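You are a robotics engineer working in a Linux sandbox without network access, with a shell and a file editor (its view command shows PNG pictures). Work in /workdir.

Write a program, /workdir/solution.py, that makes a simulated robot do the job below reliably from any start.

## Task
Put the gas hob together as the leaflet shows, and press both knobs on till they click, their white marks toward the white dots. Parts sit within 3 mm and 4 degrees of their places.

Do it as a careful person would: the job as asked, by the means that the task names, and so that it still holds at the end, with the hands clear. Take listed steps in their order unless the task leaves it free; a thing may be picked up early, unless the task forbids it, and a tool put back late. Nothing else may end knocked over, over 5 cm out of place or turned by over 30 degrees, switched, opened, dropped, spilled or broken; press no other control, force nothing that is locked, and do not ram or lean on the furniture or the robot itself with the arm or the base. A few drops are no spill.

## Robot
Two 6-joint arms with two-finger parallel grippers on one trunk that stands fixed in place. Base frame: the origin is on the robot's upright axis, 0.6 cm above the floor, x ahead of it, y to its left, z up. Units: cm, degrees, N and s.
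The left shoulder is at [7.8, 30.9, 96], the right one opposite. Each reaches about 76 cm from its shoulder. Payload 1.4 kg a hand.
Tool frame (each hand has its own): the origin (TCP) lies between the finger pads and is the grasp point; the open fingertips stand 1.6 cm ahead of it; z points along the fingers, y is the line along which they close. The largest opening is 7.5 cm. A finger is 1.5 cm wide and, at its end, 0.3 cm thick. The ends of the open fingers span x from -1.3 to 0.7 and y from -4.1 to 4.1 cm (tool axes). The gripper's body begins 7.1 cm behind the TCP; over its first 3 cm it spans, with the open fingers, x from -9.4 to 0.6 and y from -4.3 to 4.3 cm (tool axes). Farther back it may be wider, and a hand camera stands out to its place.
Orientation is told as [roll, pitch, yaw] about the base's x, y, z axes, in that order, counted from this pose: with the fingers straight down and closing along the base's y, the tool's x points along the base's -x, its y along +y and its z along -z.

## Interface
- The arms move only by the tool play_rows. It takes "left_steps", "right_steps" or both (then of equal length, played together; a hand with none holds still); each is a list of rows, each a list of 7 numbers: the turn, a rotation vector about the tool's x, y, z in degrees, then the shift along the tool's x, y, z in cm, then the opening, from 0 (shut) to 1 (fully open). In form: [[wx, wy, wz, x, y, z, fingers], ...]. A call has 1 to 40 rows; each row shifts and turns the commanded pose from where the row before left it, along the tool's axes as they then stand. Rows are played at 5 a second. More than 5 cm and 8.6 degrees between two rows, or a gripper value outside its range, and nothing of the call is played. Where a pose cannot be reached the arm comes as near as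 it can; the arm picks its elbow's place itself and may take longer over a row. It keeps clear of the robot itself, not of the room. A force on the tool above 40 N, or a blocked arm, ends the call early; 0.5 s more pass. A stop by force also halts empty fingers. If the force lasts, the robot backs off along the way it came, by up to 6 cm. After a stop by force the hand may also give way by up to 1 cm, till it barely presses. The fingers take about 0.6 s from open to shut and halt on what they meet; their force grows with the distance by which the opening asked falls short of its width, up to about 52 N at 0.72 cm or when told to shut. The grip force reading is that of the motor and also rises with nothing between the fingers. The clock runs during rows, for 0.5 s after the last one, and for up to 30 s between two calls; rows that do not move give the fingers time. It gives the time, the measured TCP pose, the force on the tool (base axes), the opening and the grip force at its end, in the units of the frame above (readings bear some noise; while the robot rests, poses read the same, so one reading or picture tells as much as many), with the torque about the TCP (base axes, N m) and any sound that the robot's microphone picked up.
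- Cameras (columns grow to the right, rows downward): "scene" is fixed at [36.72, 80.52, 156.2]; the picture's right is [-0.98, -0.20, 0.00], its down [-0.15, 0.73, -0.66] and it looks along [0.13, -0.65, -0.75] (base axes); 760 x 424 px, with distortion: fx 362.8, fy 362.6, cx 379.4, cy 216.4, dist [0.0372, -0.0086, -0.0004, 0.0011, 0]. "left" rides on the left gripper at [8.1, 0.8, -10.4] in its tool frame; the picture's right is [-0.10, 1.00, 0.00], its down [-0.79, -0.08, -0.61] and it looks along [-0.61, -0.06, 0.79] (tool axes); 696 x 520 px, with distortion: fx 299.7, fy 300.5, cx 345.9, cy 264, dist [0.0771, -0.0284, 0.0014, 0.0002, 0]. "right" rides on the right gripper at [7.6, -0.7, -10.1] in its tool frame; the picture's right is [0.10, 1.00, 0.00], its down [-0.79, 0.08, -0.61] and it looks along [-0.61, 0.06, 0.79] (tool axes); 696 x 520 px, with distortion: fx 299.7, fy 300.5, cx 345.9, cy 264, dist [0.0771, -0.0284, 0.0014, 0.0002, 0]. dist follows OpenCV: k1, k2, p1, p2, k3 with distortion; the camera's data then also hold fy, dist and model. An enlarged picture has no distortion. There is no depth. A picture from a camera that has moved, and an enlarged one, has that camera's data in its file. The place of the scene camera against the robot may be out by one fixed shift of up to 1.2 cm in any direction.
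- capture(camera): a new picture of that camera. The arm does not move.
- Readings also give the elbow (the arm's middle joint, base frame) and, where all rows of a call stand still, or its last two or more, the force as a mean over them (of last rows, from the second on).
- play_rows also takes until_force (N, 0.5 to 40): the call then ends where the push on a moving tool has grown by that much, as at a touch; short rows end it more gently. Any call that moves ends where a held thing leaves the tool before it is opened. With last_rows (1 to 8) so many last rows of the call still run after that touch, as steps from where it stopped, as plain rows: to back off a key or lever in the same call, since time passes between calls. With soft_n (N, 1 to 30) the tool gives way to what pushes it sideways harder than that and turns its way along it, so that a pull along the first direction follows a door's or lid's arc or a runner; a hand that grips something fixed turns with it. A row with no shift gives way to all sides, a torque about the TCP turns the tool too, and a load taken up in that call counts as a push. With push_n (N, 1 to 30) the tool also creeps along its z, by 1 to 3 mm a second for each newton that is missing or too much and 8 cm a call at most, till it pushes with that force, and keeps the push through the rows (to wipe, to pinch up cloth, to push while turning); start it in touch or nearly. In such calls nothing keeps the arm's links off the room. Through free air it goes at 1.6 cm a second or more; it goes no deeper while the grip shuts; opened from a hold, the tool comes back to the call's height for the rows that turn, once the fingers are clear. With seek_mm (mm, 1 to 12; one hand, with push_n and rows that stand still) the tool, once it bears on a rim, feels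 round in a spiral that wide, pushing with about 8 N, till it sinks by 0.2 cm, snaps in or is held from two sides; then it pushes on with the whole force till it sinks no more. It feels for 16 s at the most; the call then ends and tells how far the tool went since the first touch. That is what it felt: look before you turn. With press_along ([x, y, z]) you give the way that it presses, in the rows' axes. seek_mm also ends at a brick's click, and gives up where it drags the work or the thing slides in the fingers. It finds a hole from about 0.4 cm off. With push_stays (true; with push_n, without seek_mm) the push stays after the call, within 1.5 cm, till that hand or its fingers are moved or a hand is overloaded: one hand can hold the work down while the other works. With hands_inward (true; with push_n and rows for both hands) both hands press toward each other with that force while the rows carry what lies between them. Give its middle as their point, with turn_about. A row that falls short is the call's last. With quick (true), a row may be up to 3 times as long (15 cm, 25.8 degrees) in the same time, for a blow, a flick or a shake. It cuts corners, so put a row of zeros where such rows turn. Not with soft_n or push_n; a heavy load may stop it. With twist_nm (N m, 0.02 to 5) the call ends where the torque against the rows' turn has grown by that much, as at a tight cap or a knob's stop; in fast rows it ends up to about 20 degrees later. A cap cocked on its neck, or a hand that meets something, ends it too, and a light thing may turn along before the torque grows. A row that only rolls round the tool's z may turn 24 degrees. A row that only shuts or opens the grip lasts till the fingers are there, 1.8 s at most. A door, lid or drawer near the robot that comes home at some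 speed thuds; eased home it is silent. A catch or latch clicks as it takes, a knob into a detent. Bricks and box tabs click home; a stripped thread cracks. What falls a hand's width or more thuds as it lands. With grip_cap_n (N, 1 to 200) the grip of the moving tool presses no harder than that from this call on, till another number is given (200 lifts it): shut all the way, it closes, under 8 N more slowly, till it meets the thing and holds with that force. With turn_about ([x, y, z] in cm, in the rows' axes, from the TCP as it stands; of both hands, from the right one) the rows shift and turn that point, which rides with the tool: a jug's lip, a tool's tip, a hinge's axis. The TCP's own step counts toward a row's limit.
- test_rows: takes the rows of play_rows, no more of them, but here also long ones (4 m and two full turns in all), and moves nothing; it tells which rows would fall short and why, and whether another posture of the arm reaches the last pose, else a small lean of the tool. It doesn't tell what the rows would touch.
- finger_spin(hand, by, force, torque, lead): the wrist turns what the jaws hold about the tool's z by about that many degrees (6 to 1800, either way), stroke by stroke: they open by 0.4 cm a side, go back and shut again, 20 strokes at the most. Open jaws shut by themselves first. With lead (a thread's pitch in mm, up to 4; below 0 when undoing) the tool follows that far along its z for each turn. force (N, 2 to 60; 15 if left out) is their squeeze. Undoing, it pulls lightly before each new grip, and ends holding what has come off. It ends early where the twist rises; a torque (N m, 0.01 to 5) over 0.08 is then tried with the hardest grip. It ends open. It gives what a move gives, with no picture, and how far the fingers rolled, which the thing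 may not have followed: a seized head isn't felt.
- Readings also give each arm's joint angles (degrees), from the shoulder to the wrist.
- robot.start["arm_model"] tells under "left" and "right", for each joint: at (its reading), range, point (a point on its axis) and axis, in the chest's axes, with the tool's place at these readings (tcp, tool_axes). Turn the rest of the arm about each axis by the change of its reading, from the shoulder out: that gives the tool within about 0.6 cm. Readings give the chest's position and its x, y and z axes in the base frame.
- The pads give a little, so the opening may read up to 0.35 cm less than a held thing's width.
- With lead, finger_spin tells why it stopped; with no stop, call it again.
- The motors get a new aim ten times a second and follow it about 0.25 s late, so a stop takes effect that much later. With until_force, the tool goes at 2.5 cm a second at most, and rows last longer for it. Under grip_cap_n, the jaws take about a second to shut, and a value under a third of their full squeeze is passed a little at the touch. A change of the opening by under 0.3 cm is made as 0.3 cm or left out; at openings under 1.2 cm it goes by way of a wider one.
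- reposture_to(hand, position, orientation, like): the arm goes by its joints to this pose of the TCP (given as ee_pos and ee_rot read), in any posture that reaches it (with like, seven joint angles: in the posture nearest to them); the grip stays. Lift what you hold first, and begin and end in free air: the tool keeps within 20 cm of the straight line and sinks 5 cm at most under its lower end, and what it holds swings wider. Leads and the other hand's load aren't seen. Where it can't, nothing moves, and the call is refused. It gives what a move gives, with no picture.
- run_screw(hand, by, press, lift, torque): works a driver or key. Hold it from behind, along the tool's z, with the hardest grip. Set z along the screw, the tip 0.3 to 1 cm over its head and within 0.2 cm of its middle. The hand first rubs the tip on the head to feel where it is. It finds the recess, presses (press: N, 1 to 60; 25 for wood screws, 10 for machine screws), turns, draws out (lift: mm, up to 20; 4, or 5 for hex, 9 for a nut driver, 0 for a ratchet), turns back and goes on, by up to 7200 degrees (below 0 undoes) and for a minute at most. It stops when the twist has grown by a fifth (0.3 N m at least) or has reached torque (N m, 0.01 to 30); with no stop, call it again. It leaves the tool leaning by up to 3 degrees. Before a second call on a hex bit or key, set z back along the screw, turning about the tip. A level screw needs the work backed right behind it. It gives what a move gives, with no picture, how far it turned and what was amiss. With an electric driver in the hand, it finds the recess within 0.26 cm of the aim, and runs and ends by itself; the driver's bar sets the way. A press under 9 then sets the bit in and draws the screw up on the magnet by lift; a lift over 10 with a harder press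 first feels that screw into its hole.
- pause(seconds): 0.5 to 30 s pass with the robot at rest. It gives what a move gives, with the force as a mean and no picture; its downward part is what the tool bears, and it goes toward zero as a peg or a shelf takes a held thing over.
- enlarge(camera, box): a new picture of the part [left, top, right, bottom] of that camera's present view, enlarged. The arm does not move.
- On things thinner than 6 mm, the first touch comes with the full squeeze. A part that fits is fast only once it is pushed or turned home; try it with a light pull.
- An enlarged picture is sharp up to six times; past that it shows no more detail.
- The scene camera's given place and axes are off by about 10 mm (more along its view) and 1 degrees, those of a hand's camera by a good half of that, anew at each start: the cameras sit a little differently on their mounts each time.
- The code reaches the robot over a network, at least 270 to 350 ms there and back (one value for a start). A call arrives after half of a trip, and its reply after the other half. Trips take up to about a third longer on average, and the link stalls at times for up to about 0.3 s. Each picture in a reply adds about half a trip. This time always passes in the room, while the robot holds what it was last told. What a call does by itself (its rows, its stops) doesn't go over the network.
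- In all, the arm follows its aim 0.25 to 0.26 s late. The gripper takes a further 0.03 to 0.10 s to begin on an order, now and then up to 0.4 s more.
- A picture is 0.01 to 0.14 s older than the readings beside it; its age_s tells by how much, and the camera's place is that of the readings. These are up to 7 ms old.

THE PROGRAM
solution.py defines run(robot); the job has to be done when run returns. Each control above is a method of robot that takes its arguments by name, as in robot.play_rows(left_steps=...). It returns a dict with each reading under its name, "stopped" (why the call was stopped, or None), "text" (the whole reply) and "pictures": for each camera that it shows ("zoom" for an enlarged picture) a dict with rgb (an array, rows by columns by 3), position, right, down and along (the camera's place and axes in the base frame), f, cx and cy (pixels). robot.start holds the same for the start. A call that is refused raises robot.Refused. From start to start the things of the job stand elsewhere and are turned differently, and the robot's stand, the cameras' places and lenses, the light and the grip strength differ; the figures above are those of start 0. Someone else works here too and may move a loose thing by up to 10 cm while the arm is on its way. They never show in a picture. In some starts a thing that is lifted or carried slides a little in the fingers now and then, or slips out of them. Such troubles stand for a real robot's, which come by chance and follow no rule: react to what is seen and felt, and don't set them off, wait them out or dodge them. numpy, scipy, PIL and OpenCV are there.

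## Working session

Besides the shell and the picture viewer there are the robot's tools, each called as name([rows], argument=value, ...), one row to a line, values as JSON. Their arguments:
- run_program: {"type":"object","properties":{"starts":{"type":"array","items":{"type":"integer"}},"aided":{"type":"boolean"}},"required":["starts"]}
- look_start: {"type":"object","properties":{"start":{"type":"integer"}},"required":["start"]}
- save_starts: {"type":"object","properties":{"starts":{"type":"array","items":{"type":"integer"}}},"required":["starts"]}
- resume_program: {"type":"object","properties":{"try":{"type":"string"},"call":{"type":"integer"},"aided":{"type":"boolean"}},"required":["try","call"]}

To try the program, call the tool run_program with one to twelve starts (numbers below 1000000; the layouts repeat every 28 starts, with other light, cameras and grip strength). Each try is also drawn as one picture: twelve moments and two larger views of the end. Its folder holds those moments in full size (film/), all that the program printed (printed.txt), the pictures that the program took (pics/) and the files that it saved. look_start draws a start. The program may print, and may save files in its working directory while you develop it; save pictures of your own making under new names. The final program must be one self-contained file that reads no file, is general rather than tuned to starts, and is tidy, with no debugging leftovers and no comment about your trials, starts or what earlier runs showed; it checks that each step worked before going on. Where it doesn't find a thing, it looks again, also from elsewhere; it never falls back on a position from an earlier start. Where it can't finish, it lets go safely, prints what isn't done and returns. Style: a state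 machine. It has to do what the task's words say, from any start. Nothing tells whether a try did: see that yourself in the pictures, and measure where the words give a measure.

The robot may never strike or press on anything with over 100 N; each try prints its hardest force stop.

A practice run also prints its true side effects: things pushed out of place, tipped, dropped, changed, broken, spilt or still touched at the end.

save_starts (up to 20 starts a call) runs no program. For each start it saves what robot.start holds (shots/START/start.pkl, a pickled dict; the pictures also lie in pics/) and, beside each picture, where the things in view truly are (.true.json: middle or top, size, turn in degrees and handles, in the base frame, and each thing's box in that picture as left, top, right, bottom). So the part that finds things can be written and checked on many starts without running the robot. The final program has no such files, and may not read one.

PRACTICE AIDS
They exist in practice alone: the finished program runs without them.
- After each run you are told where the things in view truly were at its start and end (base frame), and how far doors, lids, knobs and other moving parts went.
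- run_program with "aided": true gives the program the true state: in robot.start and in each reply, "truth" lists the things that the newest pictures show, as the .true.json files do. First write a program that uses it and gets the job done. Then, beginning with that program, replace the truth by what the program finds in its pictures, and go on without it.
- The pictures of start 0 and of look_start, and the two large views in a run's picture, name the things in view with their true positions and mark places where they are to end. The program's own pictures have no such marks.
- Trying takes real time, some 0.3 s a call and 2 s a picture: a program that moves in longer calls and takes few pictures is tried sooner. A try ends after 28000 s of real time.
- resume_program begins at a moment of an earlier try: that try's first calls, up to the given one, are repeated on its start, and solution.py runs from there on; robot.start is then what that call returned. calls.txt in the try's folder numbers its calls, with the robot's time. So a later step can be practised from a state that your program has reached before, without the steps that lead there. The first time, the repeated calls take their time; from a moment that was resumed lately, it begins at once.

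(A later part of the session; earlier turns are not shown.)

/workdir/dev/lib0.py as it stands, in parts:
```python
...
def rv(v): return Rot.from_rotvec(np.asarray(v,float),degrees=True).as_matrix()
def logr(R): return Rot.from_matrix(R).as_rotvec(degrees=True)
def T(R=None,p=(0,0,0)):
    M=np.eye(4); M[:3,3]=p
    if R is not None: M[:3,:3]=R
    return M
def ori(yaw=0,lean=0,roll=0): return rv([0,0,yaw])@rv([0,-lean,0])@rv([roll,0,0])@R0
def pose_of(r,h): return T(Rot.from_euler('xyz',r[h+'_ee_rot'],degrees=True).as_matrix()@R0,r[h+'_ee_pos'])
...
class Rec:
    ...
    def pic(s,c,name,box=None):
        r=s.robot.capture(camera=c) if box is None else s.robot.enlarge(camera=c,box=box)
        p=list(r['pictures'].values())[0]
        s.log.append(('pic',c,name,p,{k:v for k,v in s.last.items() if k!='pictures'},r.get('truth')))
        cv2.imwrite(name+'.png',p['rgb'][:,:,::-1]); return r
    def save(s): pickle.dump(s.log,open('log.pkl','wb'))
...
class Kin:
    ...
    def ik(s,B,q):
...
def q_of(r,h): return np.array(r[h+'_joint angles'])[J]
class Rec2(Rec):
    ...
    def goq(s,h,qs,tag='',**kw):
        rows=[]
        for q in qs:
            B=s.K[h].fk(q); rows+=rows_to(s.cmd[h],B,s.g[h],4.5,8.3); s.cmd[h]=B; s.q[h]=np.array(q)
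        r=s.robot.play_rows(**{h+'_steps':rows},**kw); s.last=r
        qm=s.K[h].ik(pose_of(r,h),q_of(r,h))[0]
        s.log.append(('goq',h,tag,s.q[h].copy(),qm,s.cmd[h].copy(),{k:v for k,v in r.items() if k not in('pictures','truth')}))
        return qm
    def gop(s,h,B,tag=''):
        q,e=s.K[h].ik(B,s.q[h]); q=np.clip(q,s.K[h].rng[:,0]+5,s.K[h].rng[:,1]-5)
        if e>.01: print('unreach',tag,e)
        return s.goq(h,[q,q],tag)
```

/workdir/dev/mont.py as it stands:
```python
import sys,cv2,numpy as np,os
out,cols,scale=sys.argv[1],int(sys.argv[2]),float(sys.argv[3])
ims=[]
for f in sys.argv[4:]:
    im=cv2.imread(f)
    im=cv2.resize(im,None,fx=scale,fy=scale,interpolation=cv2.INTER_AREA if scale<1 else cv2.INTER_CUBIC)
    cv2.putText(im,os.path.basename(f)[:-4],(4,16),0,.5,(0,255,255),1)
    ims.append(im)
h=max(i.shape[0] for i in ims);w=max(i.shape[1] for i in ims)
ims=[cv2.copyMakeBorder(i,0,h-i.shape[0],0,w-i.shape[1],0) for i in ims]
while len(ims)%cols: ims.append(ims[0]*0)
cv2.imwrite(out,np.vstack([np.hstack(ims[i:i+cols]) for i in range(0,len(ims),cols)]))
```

View /workdir/view/b.png

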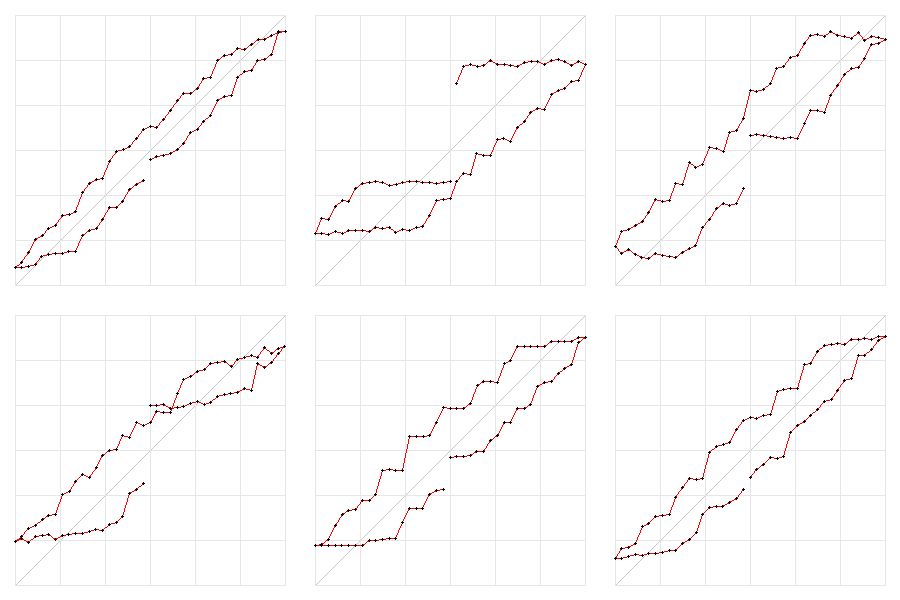

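View /workdir/view/a.png

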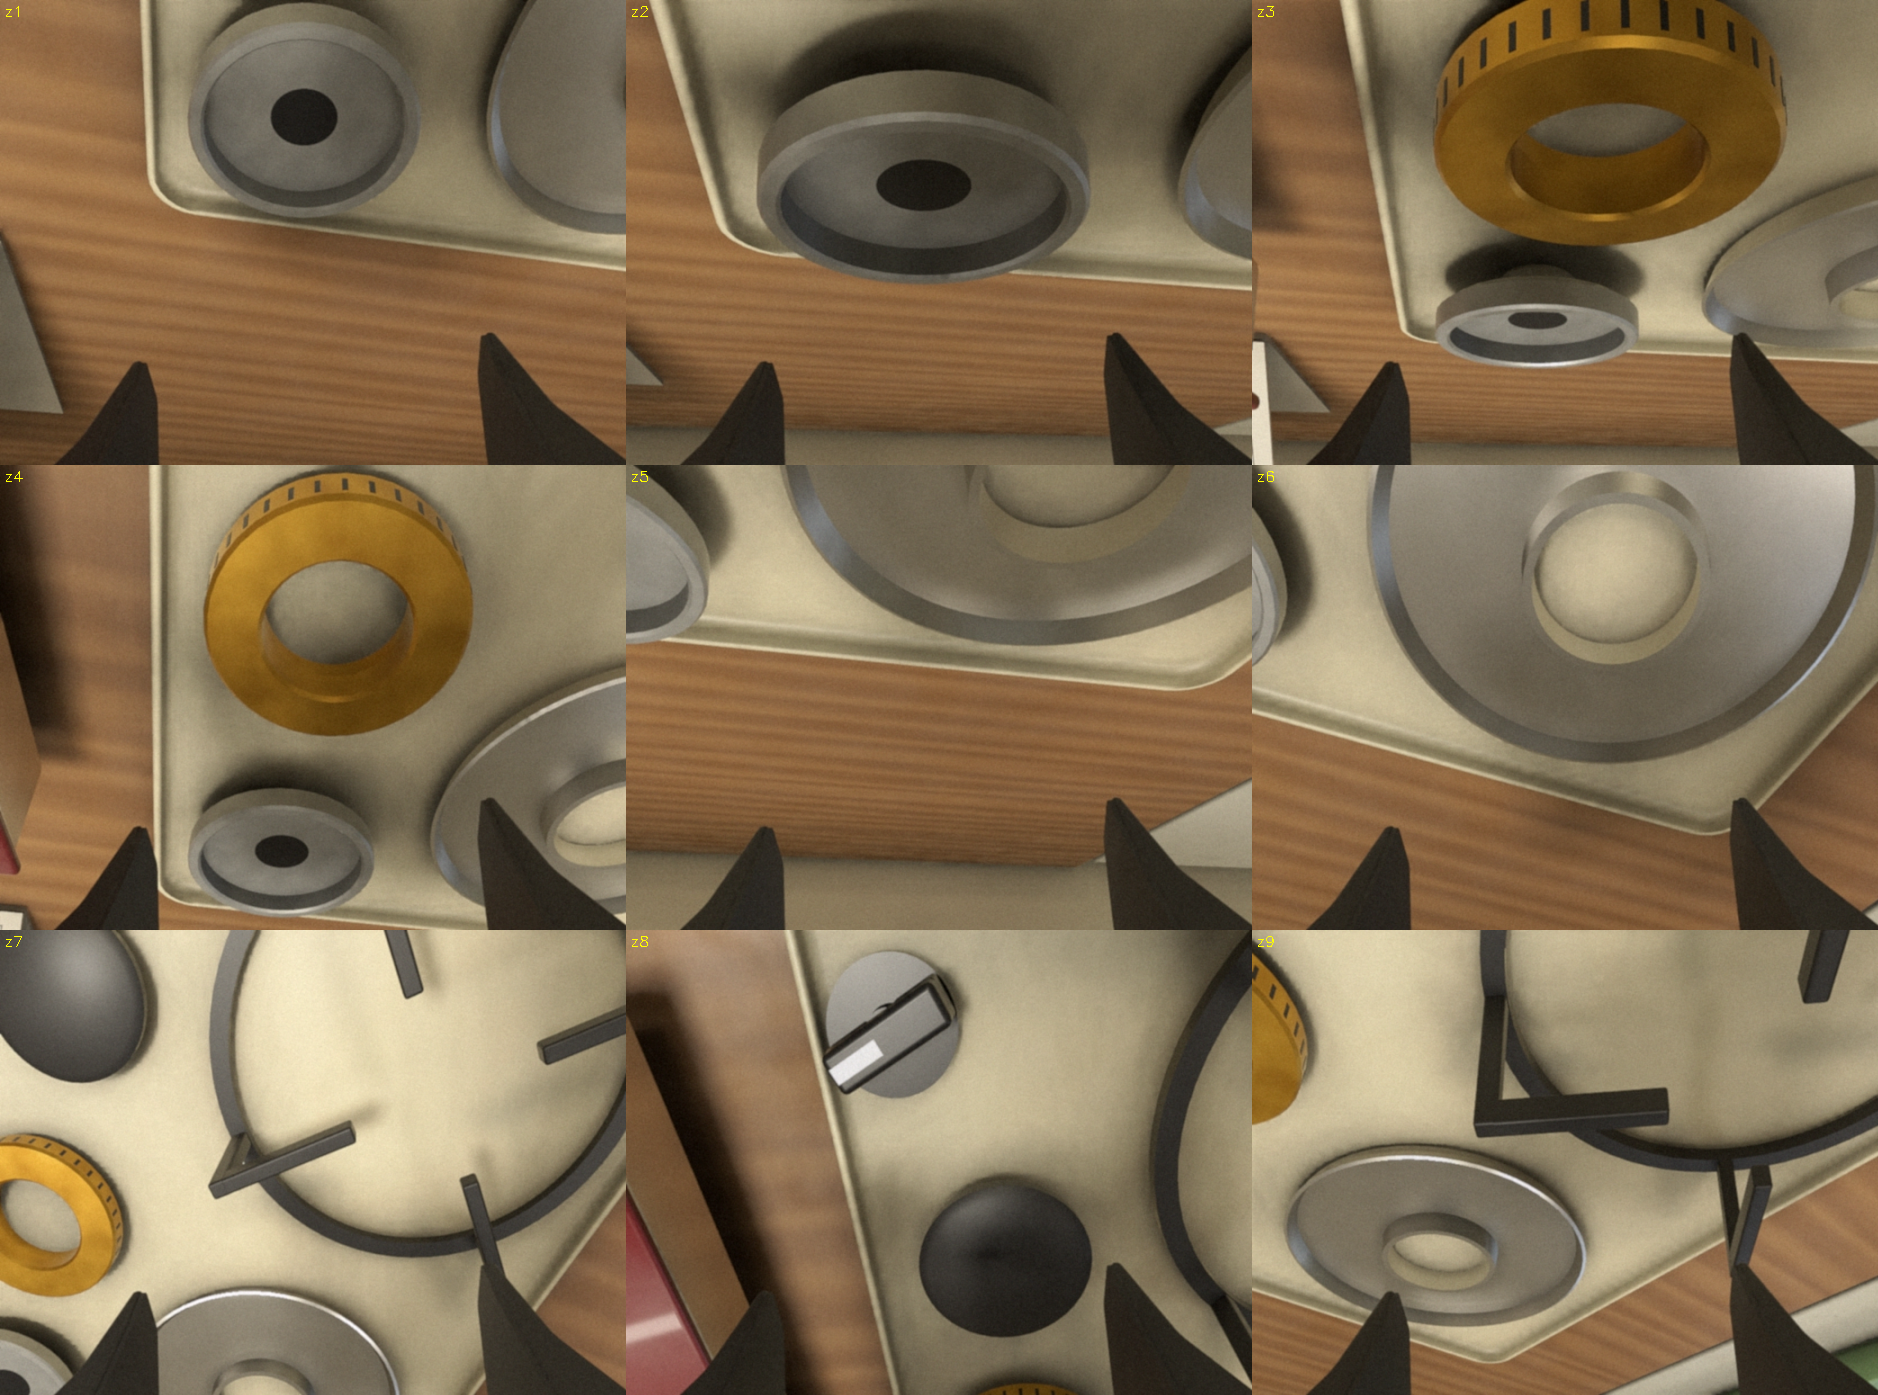

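```bash
cd /workdir; cat > dev/cal.py <<'E'
from lib0 import *
import json
from scipy.optimize import least_squares
from scipy.ndimage import map_coordinates
np.set_printoptions(precision=3,suppress=True,linewidth=200)
class Pic:
    def __init__(s,p):
        s.M=T(Rot.from_matrix(np.array([p['right'],p['down'],p['along']]).T).as_matrix(),p['position']); s.M0=s.M.copy()
        s.K=np.array([[p['f'],0,p['cx']],[0,p.get('fy',p['f']),p['cy']],[0,0,1]])
        s.rgb=p['rgb']
        if 'dist' in p: s.rgb=cv2.undistort(s.rgb,s.K,np.array(p['dist']))
        s.g=cv2.GaussianBlur(s.rgb.astype(np.float32),(0,0),1.0)
    def proj(s,P,M=None):
        M=s.M if M is None else M
        c=(P-M[:3,3])@M[:3,:3]; u=c@s.K.T
        return u[:,:2]/np.maximum(u[:,2:],1e-3)
    def ray(s,uv,M=None):
        M=s.M if M is None else M
        return (np.c_[np.atleast_2d(uv),np.ones(len(np.atleast_2d(uv)))]@np.linalg.inv(s.K).T)@M[:3,:3].T
    def onz(s,uv,z):
        d=s.ray(uv); return s.M[:3,3]+d*((z-s.M[2,3])/d[:,2])[:,None]
    def search(s,P,Tn,w,thr=2):
        u=s.proj(P); t=s.proj(P+.01*Tn)-u; t/=np.linalg.norm(t,axis=1)[:,None]+1e-9; n=np.c_[-t[:,1],t[:,0]]
        o=np.arange(-w-1,w+1.01,.5)
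        v=0
        for k in(-2,0,2):
            xy=(u[:,None]+k*t[:,None]+o[None,:,None]*n[:,None]).astype(np.float32)
            v=v+cv2.remap(s.g,xy[...,0],xy[...,1],cv2.INTER_CUBIC)/3
        g=np.linalg.norm(v[:,2:]-v[:,:-2],axis=2); o=o[1:-1]
        i=g[:,1:-1].argmax(1)+1; a=np.arange(len(i)); gm,g0,gp=g[a,i-1],g[a,i],g[a,i+1]
        off=o[i]+.25*(gm-gp)/(gm-2*g0+gp-1e-9)
        H,W=s.g.shape[:2]
        ok=(g0>thr)&(g0>=gm)&(g0>=gp)&(u[:,0]>w+3)&(u[:,1]>w+3)&(u[:,0]<W-w-4)&(u[:,1]<H-w-4)
        return u+np.clip(off,-w,w)[:,None]*n,n,ok
def load(path):
    p=json.load(open(path+'.json')); p['rgb']=cv2.imread(path+'.png')[:,:,::-1].copy(); return Pic(p)
def circ(r,z,c=(0,0),n=72):
    a=np.arange(n)*2*np.pi/n
    return np.c_[c[0]+r*np.cos(a),c[1]+r*np.sin(a),np.full(n,z),-np.sin(a),np.cos(a),0*a]
def seg(a,b,n=30):
    a,b=np.array(a,float),np.array(b,float); t=(np.arange(n)+.5)/n
    return np.c_[a+t[:,None]*(b-a),np.tile((b-a)/np.linalg.norm(b-a),(n,1))]
def hidden(P,C,tubes,eps=.04):
    h=np.zeros(len(P),bool); D=C-P
    for cx,cy,ri,ro,z0,z1 in tubes:
        ta=(z0+eps-P[:,2])/D[:,2];tb=(z1-eps-P[:,2])/D[:,2]
        t0=np.clip(np.minimum(ta,tb),0,1);t1=np.clip(np.maximum(ta,tb),0,1)
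        p=P[:,:2]-[cx,cy];d=D[:,:2]
        r=lambda t:np.linalg.norm(p+t[:,None]*d,axis=1)
        tm=np.clip(-(p*d).sum(1)/((d*d).sum(1)+1e-9),t0,t1)
        h|=(t1>t0)&(r(tm)<ro-eps)&(np.maximum(r(t0),r(t1))>ri+eps)
    return h
def draw(pic,P,name=None,sc=1,box=None):
    im=cv2.resize(pic.rgb[:,:,::-1],None,fx=sc,fy=sc,interpolation=cv2.INTER_CUBIC)
    for u in (pic.proj(P)+.5)*sc-.5:
        if abs(u).max()<5000: cv2.circle(im,tuple((u*16).astype(int)),12,(0,255,0),-1,cv2.LINE_AA,4)
    if name: cv2.imwrite(name,im)
    return im
def bundle(pics,model,par,free,ws=(4,2,1.5),prior=None,verbose=True):
    par=dict(par)
    for w in ws:
        obs=[]
        for p in pics:
            E,tubes=model(par); u,n,ok=p.search(E[:,:3],E[:,3:],w); ok&=~hidden(E[:,:3],p.M[:3,3],tubes)
            if hasattr(p,'mask'): ok&=p.mask(u)
            obs.append((u[ok],n[ok],ok))
        def un(x):
            q=dict(par); q.update(zip(free,x[:len(free)]))
            return q,[T(rv(d[:3]),d[3:])@p.M for p,d in zip(pics,x[len(free):].reshape(-1,6))]
        def f(x):
            q,Ms=un(x);E=model(q)[0]
            r=[((p.proj(E[ok,:3],M)-u)*n).sum(1) for p,M,(u,n,ok) in zip(pics,Ms,obs)]
            r.append((x[:len(free)]-[par[k] for k in free])*3); r.append(x[len(free):]*.05)
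            for p,M in zip(pics,Ms):
                if hasattr(p,'up'): r.append((M[2,:3]-p.up)*57*5)
            return np.concatenate(r)
        x=np.r_[[par[k] for k in free],np.zeros(6*len(pics))]
        s=least_squares(f,x,loss='cauchy',f_scale=.4,max_nfev=25)
        par,Ms=un(s.x)
        for p,M in zip(pics,Ms): p.M=M
    if verbose: print('med',np.median(abs(s.fun)),{k:round(float(par[k]),3) for k in free})
    return par
E
cat > dev/c1.py <<'E'
from cal import *
d='../runs/004_start1/pics/'
import glob
for f in sorted(glob.glob(d+'*zoom.json')): print(f,json.load(open(f))['f'],end='; ')
p=load(d+'012_zoom') 
print(p.K)
H=T(rv([0,0,9]),[40.1,8,74.2+6.2])
p.M=np.linalg.inv(H)@p.M
pts=np.array([[73,16],[585,21],[597,330],[47,326],[267.5,249.5],[378.5,250.5],[266,283],[378.5,284],[193.5,129.5],[458,132]])/.85
print(p.onz(pts,0))
print(p.onz(np.array([[192.5,125],[458.5,127]])/.85,1.6))
E
cd dev; python3 c1.py
```

```text
../runs/004_start1/pics/001_zoom.json 1857.1; ../runs/004_start1/pics/002_zoom.json 5232.5; ../runs/004_start1/pics/003_zoom.json 5394.1; ../runs/004_start1/pics/004_zoom.json 5025.3; ../runs/004_start1/pics/005_zoom.json 5610.3; ../runs/004_start1/pics/006_zoom.json 5374.4; ../runs/004_start1/pics/007_zoom.json 5230.9; ../runs/004_start1/pics/008_zoom.json 5719.4; ../runs/004_start1/pics/009_zoom.json 5730.6; ../runs/004_start1/pics/010_zoom.json 5589.0; ../runs/004_start1/pics/011_zoom.json 1653.4; ../runs/004_start1/pics/013_zoom.json 4787.9; ../runs/004_start1/pics/014_zoom.json 5325.7; ../runs/004_start1/pics/015_zoom.json 5335.3; ../runs/004_start1/pics/016_zoom.json 5335.3; ../runs/004_start1/pics/017_zoom.json 3336.9; ../runs/004_start1/pics/018_zoom.json 3117.5; ../runs/004_start1/pics/019_zoom.json 3336.9; ../runs/004_start1/pics/020_zoom.json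 2532.1; Traceback (most recent call last):
  File "/workdir/dev/c1.py", line 5, in <module>
    p=load(d+'012_zoom')
  File "/workdir/dev/cal.py", line 36, in load
    p=json.load(open(path+'.json')); p['rgb']=cv2.imread(path+'.png')[:,:,::-1].copy(); return Pic(p)
                ~~~~^^^^^^^^^^^^^^
FileNotFoundError: [Errno 2] No such file or directory: '../runs/004_start1/pics/012_zoom.json'
```

```bash
cd /workdir/dev; sed -i 's/012_zoom/011_zoom/; /glob/d' c1.py; cat >> c1.py <<'E'
p=load(d+'013_zoom');p.M=np.linalg.inv(H)@p.M
a=p.onz((np.array([[881,183],[886,183],[904,183],[912,185],[1018,185],[1025,183],[1043,183],[1050,183]])-[646,0])/.85,1.6); print(a[:,1]-a[:,1].mean())
E
python3 c1.py; cd ../runs/006_start1;  python3 ../../dev/mont.py ../../view/a.png 2 1 a0.png r0.png a7.png a10.png
```

```text
[[1653.4    0.   458. ]
 [   0.  1653.4  192.9]
 [   0.     0.     1. ]]
[[ 12.795  21.936   0.   ]
 [ 12.676 -21.706   0.   ]
 [-13.986 -21.713   0.   ]
 [-14.009  21.911   0.   ]
 [ -7.61    4.635   0.   ]
 [ -7.623  -4.326   0.   ]
 [-10.379   4.659   0.   ]
 [-10.39   -4.354   0.   ]
 [  2.614  11.135   0.   ]
 [  2.567 -10.816   0.   ]]
[[  2.438  10.996   1.6  ]
 [  2.436 -10.782   1.6  ]]
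[ 2.372  2.231  1.722  1.493 -1.504 -1.699 -2.208 -2.406]
```

View /workdir/view/a.png

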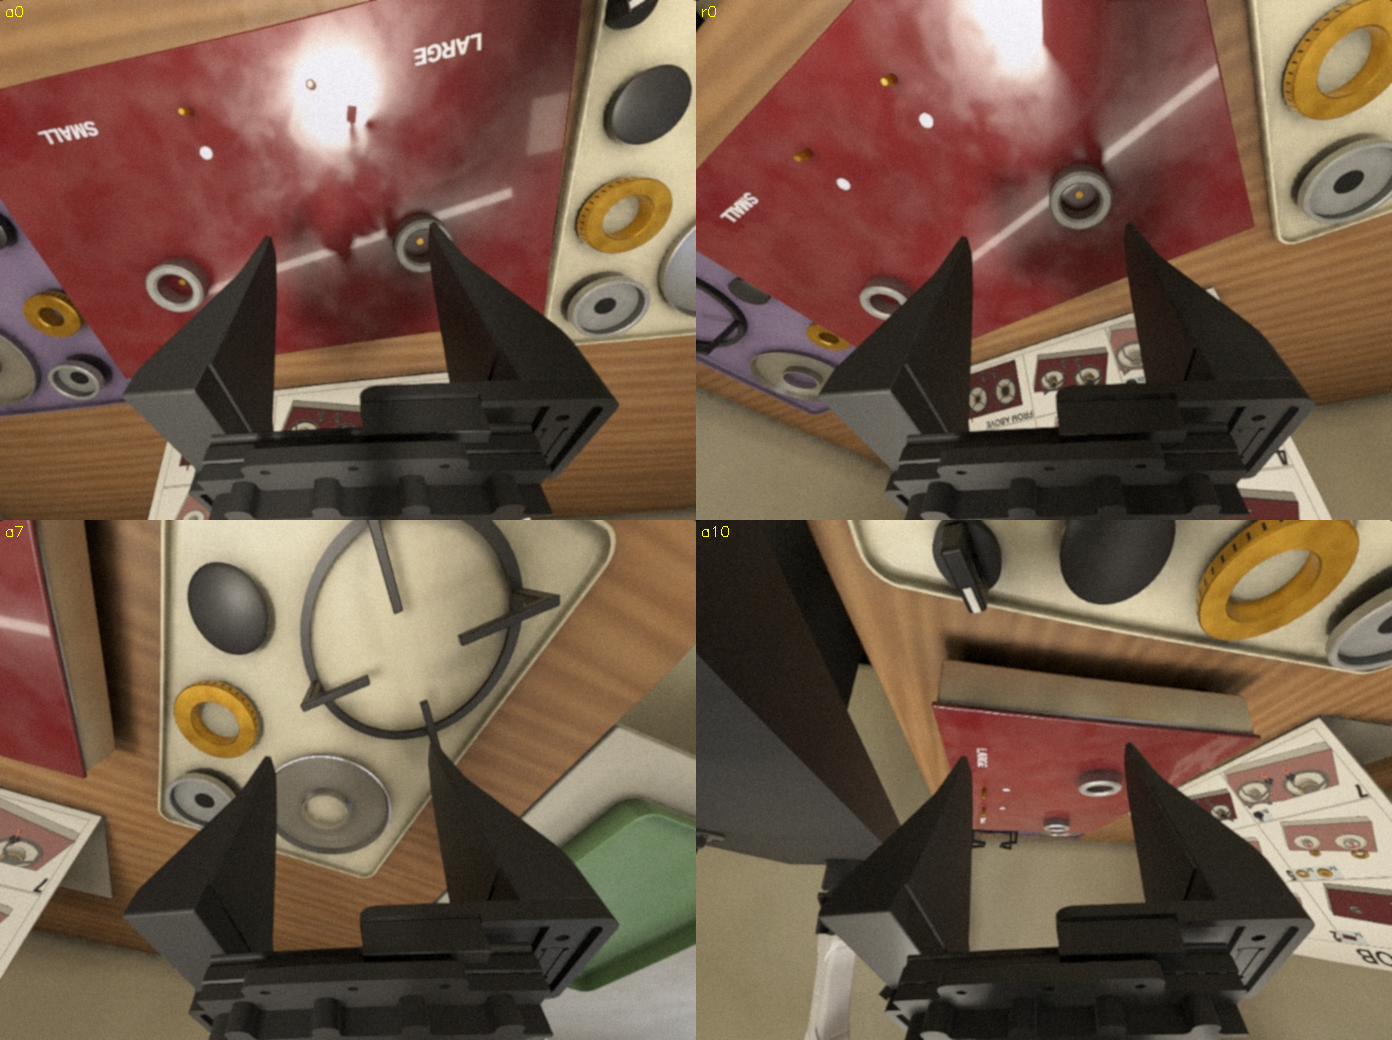

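```bash
cd /workdir/dev; cat >> cal.py <<'E'
class Edges:
    BINS=12
    def __init__(s,rgb,thr=1.6):
        g=cv2.GaussianBlur(np.sqrt(rgb.astype(np.float32)+20)*20,(0,0),1.1)
        gx=cv2.Sobel(g,-1,1,0)/8; gy=cv2.Sobel(g,-1,0,1)/8
        a,b,c=(gx*gx).sum(2),(gx*gy).sum(2),(gy*gy).sum(2)
        th=.5*np.arctan2(2*b,a-c); mag=np.sqrt((a+c+np.hypot(a-c,2*b))/2)
        y,x=np.mgrid[:g.shape[0],:g.shape[1]].astype(np.float32); nx,ny=np.cos(th),np.sin(th)
        p=cv2.remap(mag,x+nx,y+ny,cv2.INTER_CUBIC);m=cv2.remap(mag,x-nx,y-ny,cv2.INTER_CUBIC)
        s.noise=np.percentile(mag,30)
        k=(mag>=p)&(mag>m)&(mag>2.6*s.noise); k[:3]=k[-3:]=False;k[:,:3]=k[:,-3:]=False
        off=(.5*(m-p)/(m-2*mag+p-1e-9))[k]
        s.n=np.c_[nx[k],ny[k]]; s.uv=np.c_[x[k],y[k]]+off[:,None]*s.n; s.mag=mag[k]; s.k=k
        s.w=np.clip(s.mag/(6*s.noise),0,1)
        ids=np.cumsum(k).reshape(k.shape)-1
        s.near=np.zeros((s.BINS,*k.shape),np.int32)
        for i in range(s.BINS):
            sel=k&(np.abs(np.sin(th-i*np.pi/s.BINS))<np.sin(np.radians(17)))
            if sel.any():
                lab=cv2.distanceTransformWithLabels((~sel).astype(np.uint8),cv2.DIST_L2,3,labelType=cv2.DIST_LABEL_PIXEL)[1]
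                s.near[i]=ids[sel][lab-1]
def match(pic,E,X,L,pivot,n=150,seed=0):
    """X: model->camera; L: 6xk sqrt covariance of (rot rad, shift) in camera axes about pivot"""
    if not hasattr(pic,'E'): pic.E=Edges(pic.rgb)
    ed=pic.E; H,W=ed.k.shape; f=np.diag(pic.K)[:2]; c=pic.K[:2,2]
    P=E[:,:3]@X[:3,:3].T+X[:3,3]-pivot; D=E[:,3:]@X[:3,:3].T
    z=np.random.default_rng(seed).normal(size=(n,L.shape[1]))*1.2; z[0]=0
    for sg in (12,8,6,4,3,2,1.5,1,1,.8,.8):
        d=z@L.T; R=Rot.from_rotvec(d[:,:3]).as_matrix().transpose(0,2,1)
        A=P@R; Q=A+(pivot+d[:,3:])[:,None]; Dq=D@R
        iz=1/np.maximum(Q[...,2:],1); xy=Q[...,:2]*iz; u=xy*f+c; t=Dq[...,:2]-xy*Dq[...,2:]
        t/=np.linalg.norm(t,axis=2,keepdims=True)+1e-9; nr=np.stack([-t[...,1],t[...,0]],-1)
        b=np.rint(np.arctan2(nr[...,1],nr[...,0])*ed.BINS/np.pi).astype(int)%ed.BINS
        ui=np.clip(np.rint(u),0,[W-1,H-1]).astype(int); j=ed.near[b,ui[...,1],ui[...,0]]
        e=ed.uv[j]-u; r=(e*nr).sum(2); al=np.maximum(np.abs((e*t).sum(2))-1,0)
        w=ed.w[j]/(1+(r*r+al*al)/sg**2)**2
        g=np.concatenate([nr*f,-(nr*f*xy).sum(2,keepdims=True)],2)*iz
        Jm=np.concatenate([np.cross(A,g),g],2)@L
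        k=.3/sg**2
        Hs=(Jm*w[...,None]).transpose(0,2,1)@Jm*k+np.eye(L.shape[1])
        sc=(ed.w[j]/(1+(r*r+al*al)/sg**2)).sum(1)-(z*z).sum(1)*1.0
        z=z+np.linalg.solve(Hs,((Jm*(w*r)[...,None]).sum(1)*k-z)[...,None])[...,0]
        if sg<=4 and len(z)>12: o=np.argsort(-sc)[:max(12,len(z)//2)]; z=z[o]; sc=sc[o];Hs=Hs[o]
    i=sc.argmax(); d=L@z[i]; R=Rot.from_rotvec(d[:3]).as_matrix()
    return T(R,pivot+d[3:]-R@pivot)@X, sc[i]/len(P), L@np.linalg.inv(Hs[i])@L.T
HP=dict(hx=13.5,hy=22,sx=3,sy=11,sh=1.6,r1=2.4,r2=2.2,r3=1.7,r4=1.5,c1=.2,c2=.2,dx=-7,dy=4.5,dr=.45,kx=-9.8,kh=1.2,kr=.18,jr=.24,jh=.15)
def hobm(p):
    hx,hy=p['hx'],p['hy']; c=[(-hx,-hy,0),(hx,-hy,0),(hx,hy,0),(-hx,hy,0)]
    E=[seg(c[i],c[i-1],60) for i in range(4)];tb=[]
    for s in(1,-1):
        o=(p['sx'],s*p['sy'])
        E+=[circ(p['r1'],0,o,30),circ(p['r1'],p['sh']-p['c1'],o,30),circ(p['r2'],p['sh'],o,30),circ(p['r3'],p['sh'],o,30),circ(p['r4'],p['sh']-p['c2'],o,30),circ(p['dr'],0,(p['dx'],s*p['dy']),16),circ(p['jr'],p['jh'],o,12),circ(p['kr'],p['kh'],(p['kx'],s*p['dy']),8)]
        tb.append((*o,p['r4'],p['r1'],0,p['sh']-p['c1']));tb.append((*o,p['r3'],p['r2'],0,p['sh']))
    return np.vstack(E),tb
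def gmask(u):
    m=np.zeros((520,696),np.uint8)
    cv2.fillPoly(m,[np.array([[270,215],[292,240],[292,420],[350,420],[350,375],[435,375],[415,205],[460,195],[640,390],[600,520],[170,520],[105,395]])],1)
    ui=np.clip(u,0,[695,519]).astype(int)
    return (m[ui[:,1],ui[:,0]]==0)&(u[:,0]>0)&(u[:,1]>0)&(u[:,0]<695)&(u[:,1]<519)
def locate(pic,tcp,sr=3,st=.8):
    for it in range(2):
        E,tb=hobm(HP); ok=~hidden(E[:,:3],pic.M[:3,3],tb)&gmask(pic.proj(E[:,:3]))
        X=np.linalg.inv(pic.M)
        X,sc,C=match(pic,E[ok],X,np.diag([np.radians(sr)]*3+[st]*3),X[:3,:3]@tcp+X[:3,3],n=150 if it==0 else 10)
        pic.M=np.linalg.inv(X)
    return sc,C
E
cat > c2.py <<'E'
from cal import *
H=T(rv([0,0,9]),[40.1,8,74.2+6.2])@T(None,[-1,0,0]); Hi=np.linalg.inv(H)
pics=[];ims=[]
for run in('005','006'):
    log=pickle.load(open(f'../runs/{run}_start1/log.pkl','rb'))
    for e in log:
        if e[0]=='pic' and e[1]=='left' and (e[2][0] in 'rd' or e[2]=='a0' or (run=='005' and e[2][0]=='a')):
            p=Pic(e[3]); p.M=Hi@p.M; tcp=Hi@pose_of(e[4],'left'); M0=p.M.copy(); t=time.time()
            sc,C=locate(p,tcp[:3,3]); tt=p.M@np.linalg.inv(M0)@tcp
            print(e[2],f'{sc:.2f} {time.time()-t:.1f}s',(H[:3,:3]@(tt-tcp)[:3,3]).round(2),(H[:3,:3]@logr(tt[:3,:3]@tcp[:3,:3].T)).round(1),q_of(e[4],'left'))
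            p.mask=gmask; pics.append(p); ims.append(draw(p,hobm(HP)[0][:,:3]))
cv2.imwrite('../view/a.png',np.vstack([np.hstack(ims[i:i+2]) for i in (2,6)]))
d='../runs/004_start1/pics/';p=load(d+'011_zoom');p.M=Hi@p.M;p.M[:3,3]+=[.6,-.1,0]
bundle([p],hobm,HP,[],ws=(10,5,3))
bundle(pics[:11]+[p],hobm,HP,[k for k in HP if k!='hy'],ws=(2,1.5))
E
python3 c2.py
```

```text
a0 0.51 0.2s [-0.8   0.14  0.37] [-0.4  1.6  3. ] [14.2 28.  64.1 85.6 89.9 13. ]
a1 0.36 0.2s [-0.19  0.07 -0.5 ] [-1.   1.1  2. ] [16.4 32.6 75.2 71.  89.9 16.2]
a2 0.49 0.2s [ 0.23  0.72 -0.15] [-0.9  3.5  3.1] [23.  35.6 66.  85.4 86.5 22.2]
a3 0.51 0.2s [-0.85  0.91  0.24] [-0.4  2.5  3. ] [ 25.9  37.7  69.1  68.8  91.3 -12.7]
a4 0.60 0.2s [-0.67  0.28  0.11] [-0.6  1.4  2.5] [14.7 32.5 80.6 63.7 91.2 43.4]
a5 0.55 0.2s [-0.77  0.62 -0.64] [-1.4  1.9  1.9] [ 19.5  18.1 102.   38.3  97.4  19.4]
a6 0.35 0.2s [-0.16  0.31 -1.1 ] [-1.2  3.7  1. ] [ 23.    8.4 127.3   4.8 105.3  17.8]
a7 0.37 0.2s [-0.62  0.66 -1.27] [-1.5  2.  -0.7] [ 12.9  12.6 138.5 -20.2  86.7  -4.8]
a8 0.47 0.2s [-0.44  1.26 -0.11] [1.  3.7 2.8] [ 35.   34.9  79.7  60.1  91.6 -43.9]
r0 0.51 0.2s [-0.78  0.58  0.12] [-0.5  2.6  3. ] [21.7 21.4 91.4 62.8 90.   1.4]
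r5 0.51 0.2s [-0.77  0.63  0.09] [-0.5  2.6  3.1] [22.1 21.4 91.3 62.8 90.1  1.8]
r10 0.53 0.2s [-0.71  0.64  0.05] [-0.5  2.4  3.1] [23.  21.4 91.9 63.  91.   2.8]
r15 0.53 0.2s [-0.58  0.66  0.04] [-0.5  2.7  3.2] [23.7 21.  92.8 63.2 91.7  3.5]
r20 0.57 0.2s [-0.49  0.69  0.04] [-0.6  2.8  3.2] [24.6 20.3 93.5 64.1 92.6  4.5]
r25 0.57 0.2s [-0.62  0.57  0.08] [-0.4  2.8  3. ] [24.3 20.3 93.6 63.9 92.5  4.4]
r30 0.56 0.2s [-0.68  0.53  0.11] [-0.4  2.8  3. ] [23.9 20.4 93.7 63.7 92.5  4.1]
r35 0.53 0.2s [-0.75  0.53  0.15] [-0.3  2.8  2.9] [23.2 20.4 92.9 63.4 91.7  3.3]
r40 0.53 0.2s [-0.86  0.46  0.13] [-0.3  2.4  2.9] [22.4 21.  92.4 62.4 91.1  2.6]
r45 0.51 0.2s [-0.88  0.4   0.13] [-0.3  2.5  2.8] [21.9 22.  91.1 61.8 90.4  2. ]
r50 0.52 0.2s [-0.83  0.44  0.14] [-0.3  2.7  2.8] [21.  22.6 90.4 61.2 89.7  1.1]
r55 0.51 0.2s [-0.83  0.42  0.17] [-0.3  2.7  2.7] [20.2 23.4 89.6 60.4 88.8  0.3]
r60 0.52 0.2s [-0.8   0.41  0.17] [-0.4  2.9  2.7] [19.3 24.1 88.9 59.8 88.  -0.4]
r65 0.52 0.2s [-0.75  0.6   0.11] [-0.4  2.9  2.9] [19.7 24.  88.8 59.9 88.1 -0.3]
r70 0.51 0.2s [-0.74  0.61  0.08] [-0.5  2.8  2.9] [20.1 24.  88.7 60.  88.2 -0.1]
r75 0.53 0.2s [-0.71  0.57  0.04] [-0.4  2.6  3. ] [20.7 24.  89.8 60.2 88.9  0.7]
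d0 0.51 0.2s [-0.78  0.54  0.08] [-0.4  2.6  2.9] [21.5 22.2 91.1 61.8 90.5  1.5]
d1 0.51 0.2s [-0.77  0.57  0.09] [-0.4  2.5  3. ] [21.6 22.3 91.3 61.5 90.5  1.9]
d2 0.51 0.2s [-0.8   0.58  0.05] [-0.4  2.5  3. ] [21.8 22.5 91.3 61.5 90.6  1.8]
d3 0.52 0.2s [-0.77  0.59  0.08] [-0.4  2.6  3. ] [21.7 22.3 91.4 61.7 90.4  1.9]
d4 0.51 0.2s [-0.76  0.64  0.08] [-0.4  2.6  3.1] [21.7 22.2 91.1 61.6 90.3  1.7]
d5 0.50 0.2s [-0.76  0.57  0.08] [-0.4  2.7  3. ] [21.6 22.3 91.5 61.4 90.5  2. ]
d6 0.50 0.2s [-0.78  0.52  0.08] [-0.4  2.7  2.9] [21.8 22.2 91.6 61.5 90.6  2.1]
d7 0.50 0.2s [-0.74  0.58  0.09] [-0.4  2.7  3. ] [21.8 22.2 91.5 61.3 90.5  2.1]
a0 0.47 0.2s [0.03 0.67 0.52] [0.6 2.8 3.3] [25.5 33.8 74.4 79.5 86.4 25.3]
med 0.8783382815911728 {}
med 0.22828245513526846 {'hx': 13.446, 'sx': 3.2, 'sy': 11.043, 'sh': 1.662, 'r1': 2.389, 'r2': 2.219, 'r3': 1.685, 'r4': 1.504, 'c1': 0.258, 'c2': 0.239, 'dx': -7.014, 'dy': 4.514, 'dr': 0.454, 'kx': -9.817, 'kh': 1.28, 'kr': 0.176, 'jr': 0.268, 'jh': 0.169}
```

View /workdir/view/a.png

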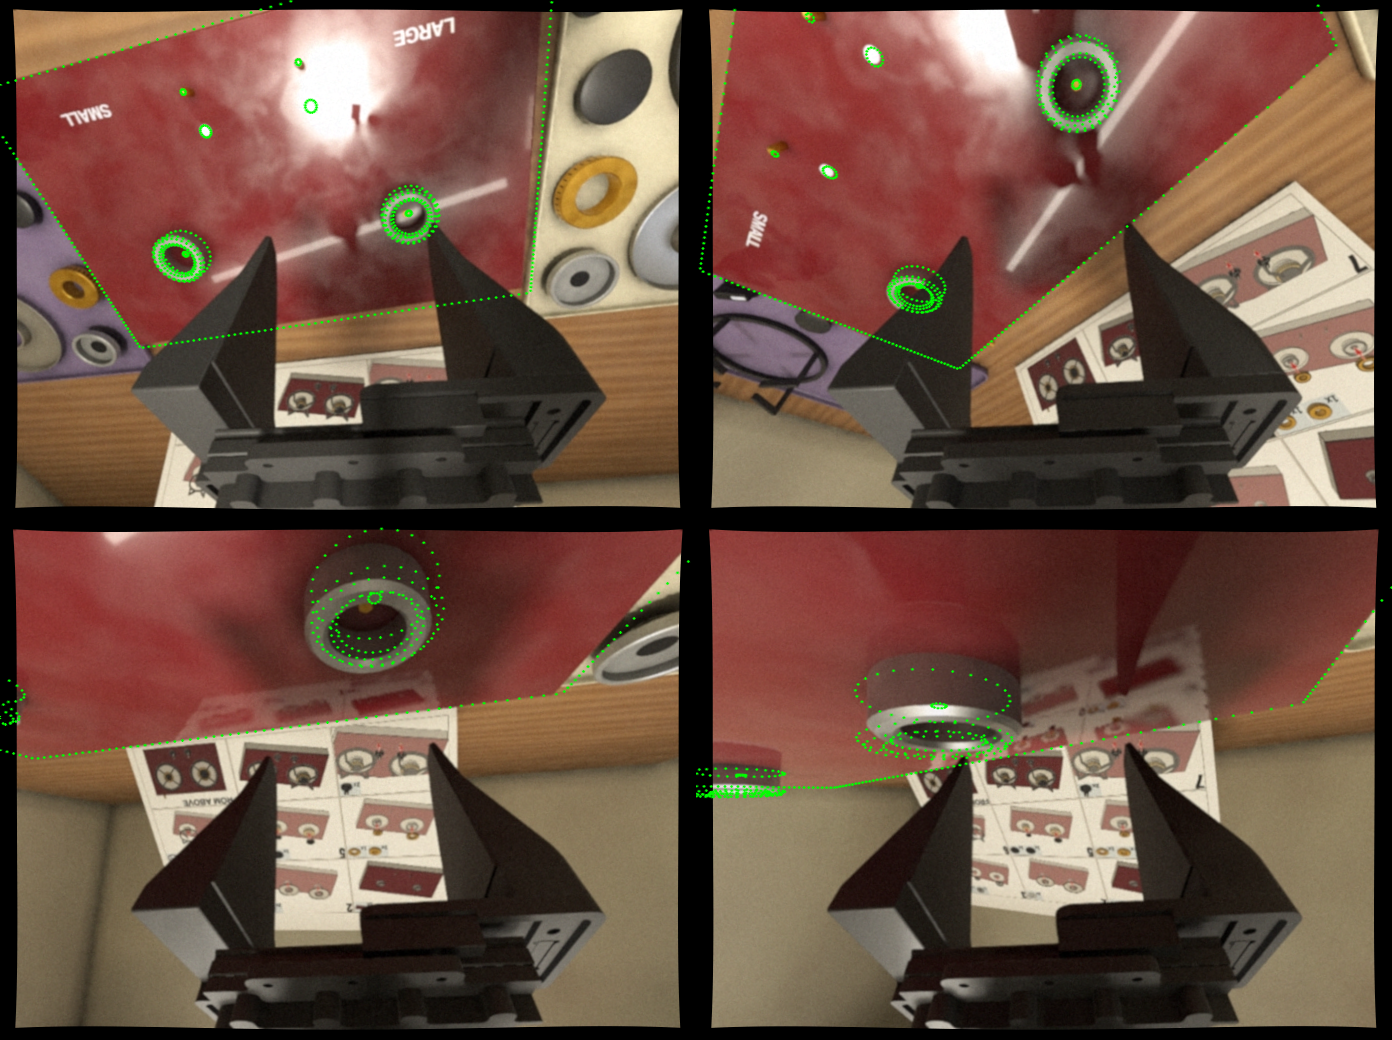

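```bash
cd /workdir; cat > dev/e3.py <<'E'
def run(robot):
    np.set_printoptions(suppress=True)
    b=Rec2(robot)
    hob=[t for t in robot.start['truth'] if t['name']=='gas hob'][0]
    H=T(rv([0,0,hob['yaw']+90]),[*hob['centre'][:2],hob['foot_top_z'][0]+6.2])@T(None,[-1,0,0])
    rng=np.random.default_rng(1)
    home={'left':T(ori(30,0),[27,46,100]),'right':T(ori(-30,0),[27,-46,100])}
    for h in home: b.gop(h,home[h])
    b.pic('scene','s0')
    for h,sg in(('left',1),('right',-1)):
        k=0
        for g in (1,.5,0,.2,1):
            b.g[h]=g; b.goq(h,[b.q[h]]*3); b.pic(h,f'{h}g{k}'); b.pic(h,f'{h}gz{k}',[230,150,490,344]); k+=1
        k=0
        while k<22:
            lean=rng.uniform(-12,45); p=(H@[rng.uniform(-12,6)+lean*.1,sg*rng.uniform(-2,17),rng.uniform(8,15),1])[:3]
            yaw=np.degrees(np.arctan2(p[1]-30*sg,p[0]-6))+rng.uniform(-50,50)
            B=T(ori(yaw,lean),p); q,e=b.K[h].ik(B,b.q[h])
            if e>.01 or (q<b.K[h].rng[:,0]+6).any() or (q>b.K[h].rng[:,1]-6).any(): continue
            amp=np.array([1,2,2.4,2,1,1])
            b.gop(h,B); b.goq(h,[q+amp*(-1)**j*(1-j/10) for j in range(11)],'d')
            b.pic(h,f'{h}{k}')
            if k%3==0:
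                P=b.log[-1][3]; c=(H@[3.2,sg*11,1,1] if lean>10 else H@[-8.5,sg*4.5,0,1])[:3]-P['position']
                u=np.array([c@P['right'],c@P['down']])/(c@P['along'])*300+[346,264]; u=np.clip(u,[100,75],[596,445])
                b.pic(h,f'{h}z{k}',[int(u[0]-100),int(u[1]-75),int(u[0]+100),int(u[1]+75)])
            k+=1
        b.gop(h,home[h])
    b.log.append(('H',H,robot.start['arm_model']))
    b.save()
E
cat dev/lib0.py dev/e3.py > solution.py
```

```text
(no output)
```

run_program(starts=[2,7,8], aided=true)

```text
start 2: the program ran to its end; ended at 343 s after 183 calls; force stops 0; side effects: none; picture: runs/007_start2/film.png
truly, at the start (base frame, cm): gas hob middle [41.4, 2.1, 77.2], turned -91.0 degrees; drip plate middle [55.7, 45.0, 74.3], turned 87.0 degrees; large burner base middle [58.5, 31.8, 75.0], turned 87.0 degrees; large flame ring middle [48.6, 32.3, 74.6], turned 87.0 degrees; large burner cap middle [39.1, 32.7, 74.5], turned 87.0 degrees; pan support middle [36.8, 46.0, 76.7], turned -93.0 degrees; drip plate middle [57.5, -40.3, 74.3], turned 90.0 degrees; small burner base middle [64.3, -24.1, 75.0], turned -22.0 degrees; small flame ring middle [50.9, -27.3, 74.6], turned 90.0 degrees; small burner cap middle [41.4, -27.2, 74.5], turned 90.0 degrees; pan support middle [38.5, -40.4, 76.7], turned -90.0 degrees; gas knob middle [28.2, 30.8, 74.9], turned -12.0 degrees; gas knob middle [32.7, -25.1, 74.9], turned 37.0 degrees; cream burner tray middle [45.5, 41.3, 74.0], turned -93.0 degrees; purple burner tray middle [47.5, -36.1, 74.0], turned -90.0 degrees
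truly, at the end (base frame, cm): gas hob middle [41.4, 2.1, 77.2], turned -91.0 degrees; drip plate middle [55.7, 45.0, 74.3], turned 87.0 degrees; large burner base middle [58.5, 31.8, 75.0], turned 87.0 degrees; large flame ring middle [48.6, 32.3, 74.6], turned 87.0 degrees; large burner cap middle [39.1, 32.7, 74.5], turned 87.0 degrees; pan support middle [36.8, 46.0, 76.7], turned -93.0 degrees; drip plate middle [57.5, -40.3, 74.3], turned 90.0 degrees; small burner base middle [64.3, -24.1, 75.0], turned -22.0 degrees; small flame ring middle [50.9, -27.3, 74.6], turned 90.0 degrees; small burner cap middle [41.4, -27.2, 74.5], turned 90.0 degrees; pan support middle [38.5, -40.4, 76.7], turned -90.0 degrees; gas knob middle [28.2, 30.8, 74.9], turned -12.0 degrees; gas knob middle [32.7, -25.1, 74.9], turned 37.0 degrees; cream burner tray middle [45.5, 41.3, 74.0], turned -93.0 degrees; purple burner tray middle [47.5, -36.1, 74.0], turned -90.0 degrees

start 7: the program ran to its end; ended at 336 s after 183 calls; force stops 0; side effects: none; picture: runs/007_start7/film.png
truly, at the start (base frame, cm): gas hob middle [52.7, 7.0, 77.0], turned -95.0 degrees; drip plate middle [66.8, 50.9, 74.1], turned -176.0 degrees; large burner base middle [67.9, 36.7, 74.8], turned 87.0 degrees; large flame ring middle [57.9, 37.2, 74.4], turned 87.0 degrees; large burner cap middle [48.4, 37.5, 74.3], turned 87.0 degrees; pan support middle [46.0, 50.8, 76.5], turned -93.0 degrees; drip plate middle [56.5, -37.5, 74.1], turned 83.0 degrees; small burner base middle [63.6, -23.5, 74.8], turned -39.0 degrees; small flame ring middle [51.6, -23.8, 74.4], turned 83.0 degrees; small burner cap middle [45.2, -20.4, 74.3], turned 67.0 degrees; pan support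 middle [37.6, -35.3, 76.5], turned -97.0 degrees; gas knob middle [39.9, 37.7, 74.7], turned -128.0 degrees; gas knob middle [31.4, -22.5, 74.7], turned 152.0 degrees; purple burner tray middle [47.1, -32.2, 73.8], turned -97.0 degrees; cream burner tray middle [54.8, 46.2, 73.8], turned -93.0 degrees
truly, at the end (base frame, cm): gas hob middle [52.7, 7.0, 77.0], turned -95.0 degrees; drip plate middle [66.8, 50.9, 74.1], turned -176.0 degrees; large burner base middle [67.9, 36.7, 74.8], turned 87.0 degrees; large flame ring middle [57.9, 37.2, 74.4], turned 87.0 degrees; large burner cap middle [48.4, 37.5, 74.3], turned 87.0 degrees; pan support middle [46.0, 50.8, 76.5], turned -93.0 degrees; drip plate middle [56.5, -37.5, 74.1], turned 83.0 degrees; small burner base middle [63.6, -23.5, 74.8], turned -39.0 degrees; small flame ring middle [51.6, -23.8, 74.4], turned 83.0 degrees; small burner cap middle [45.2, -20.4, 74.3], turned 67.0 degrees; pan support middle [37.6, -35.3, 76.5], turned -97.0 degrees; gas knob middle [39.9, 37.7, 74.7], turned -128.0 degrees; gas knob middle [31.4, -22.5, 74.7], turned 152.0 degrees; purple burner tray middle [47.1, -32.2, 73.8], turned -97.0 degrees; cream burner tray middle [54.8, 46.2, 73.8], turned -93.0 degrees

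start 8: the program ran to its end; ended at 346 s after 183 calls; force stops 0; side effects: none; picture: runs/007_start8/film.png
truly, at the start (base frame, cm): gas hob middle [47.9, 13.3, 77.7], turned -75.0 degrees; drip plate middle [50.0, 58.0, 74.8], turned 105.0 degrees; large burner base middle [56.7, 46.4, 75.4], turned 105.0 degrees; large flame ring middle [47.0, 43.8, 75.0], turned 105.0 degrees; large burner cap middle [37.9, 41.2, 74.9], turned 105.0 degrees; pan support middle [31.6, 53.1, 77.2], turned -75.0 degrees; drip plate middle [71.9, -24.5, 74.8], turned 105.0 degrees; small burner base middle [74.6, -6.9, 75.4], turned -159.0 degrees; small flame ring middle [62.3, -13.6, 75.0], turned 105.0 degrees; small burner cap middle [54.7, -13.1, 74.9], turned 102.0 degrees; pan support middle [53.5, -29.4, 77.2], turned -75.0 degrees; gas knob middle [29.7, 38.8, 75.4], turned -110.0 degrees; gas knob middle [44.8, -17.9, 75.4], turned -40.0 degrees
truly, at the end (base frame, cm): gas hob middle [47.9, 13.3, 77.7], turned -75.0 degrees; drip plate middle [50.0, 58.0, 74.8], turned 105.0 degrees; large burner base middle [56.7, 46.4, 75.4], turned 105.0 degrees; large flame ring middle [47.0, 43.8, 75.0], turned 105.0 degrees; large burner cap middle [37.9, 41.2, 74.9], turned 105.0 degrees; pan support middle [31.6, 53.1, 77.2], turned -75.0 degrees; drip plate middle [71.9, -24.5, 74.8], turned 105.0 degrees; small burner base middle [74.6, -6.9, 75.4], turned -159.0 degrees; small flame ring middle [62.3, -13.6, 75.0], turned 105.0 degrees; small burner cap middle [54.7, -13.1, 74.9], turned 102.0 degrees; pan support middle [53.5, -29.4, 77.2], turned -75.0 degrees; gas knob middle [29.7, 38.8, 75.4], turned -110.0 degrees; gas knob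 middle [44.8, -17.9, 75.4], turned -40.0 degrees; cream burner tray middle [41.4, 51.4, 74.4], turned -75.0 degrees
```

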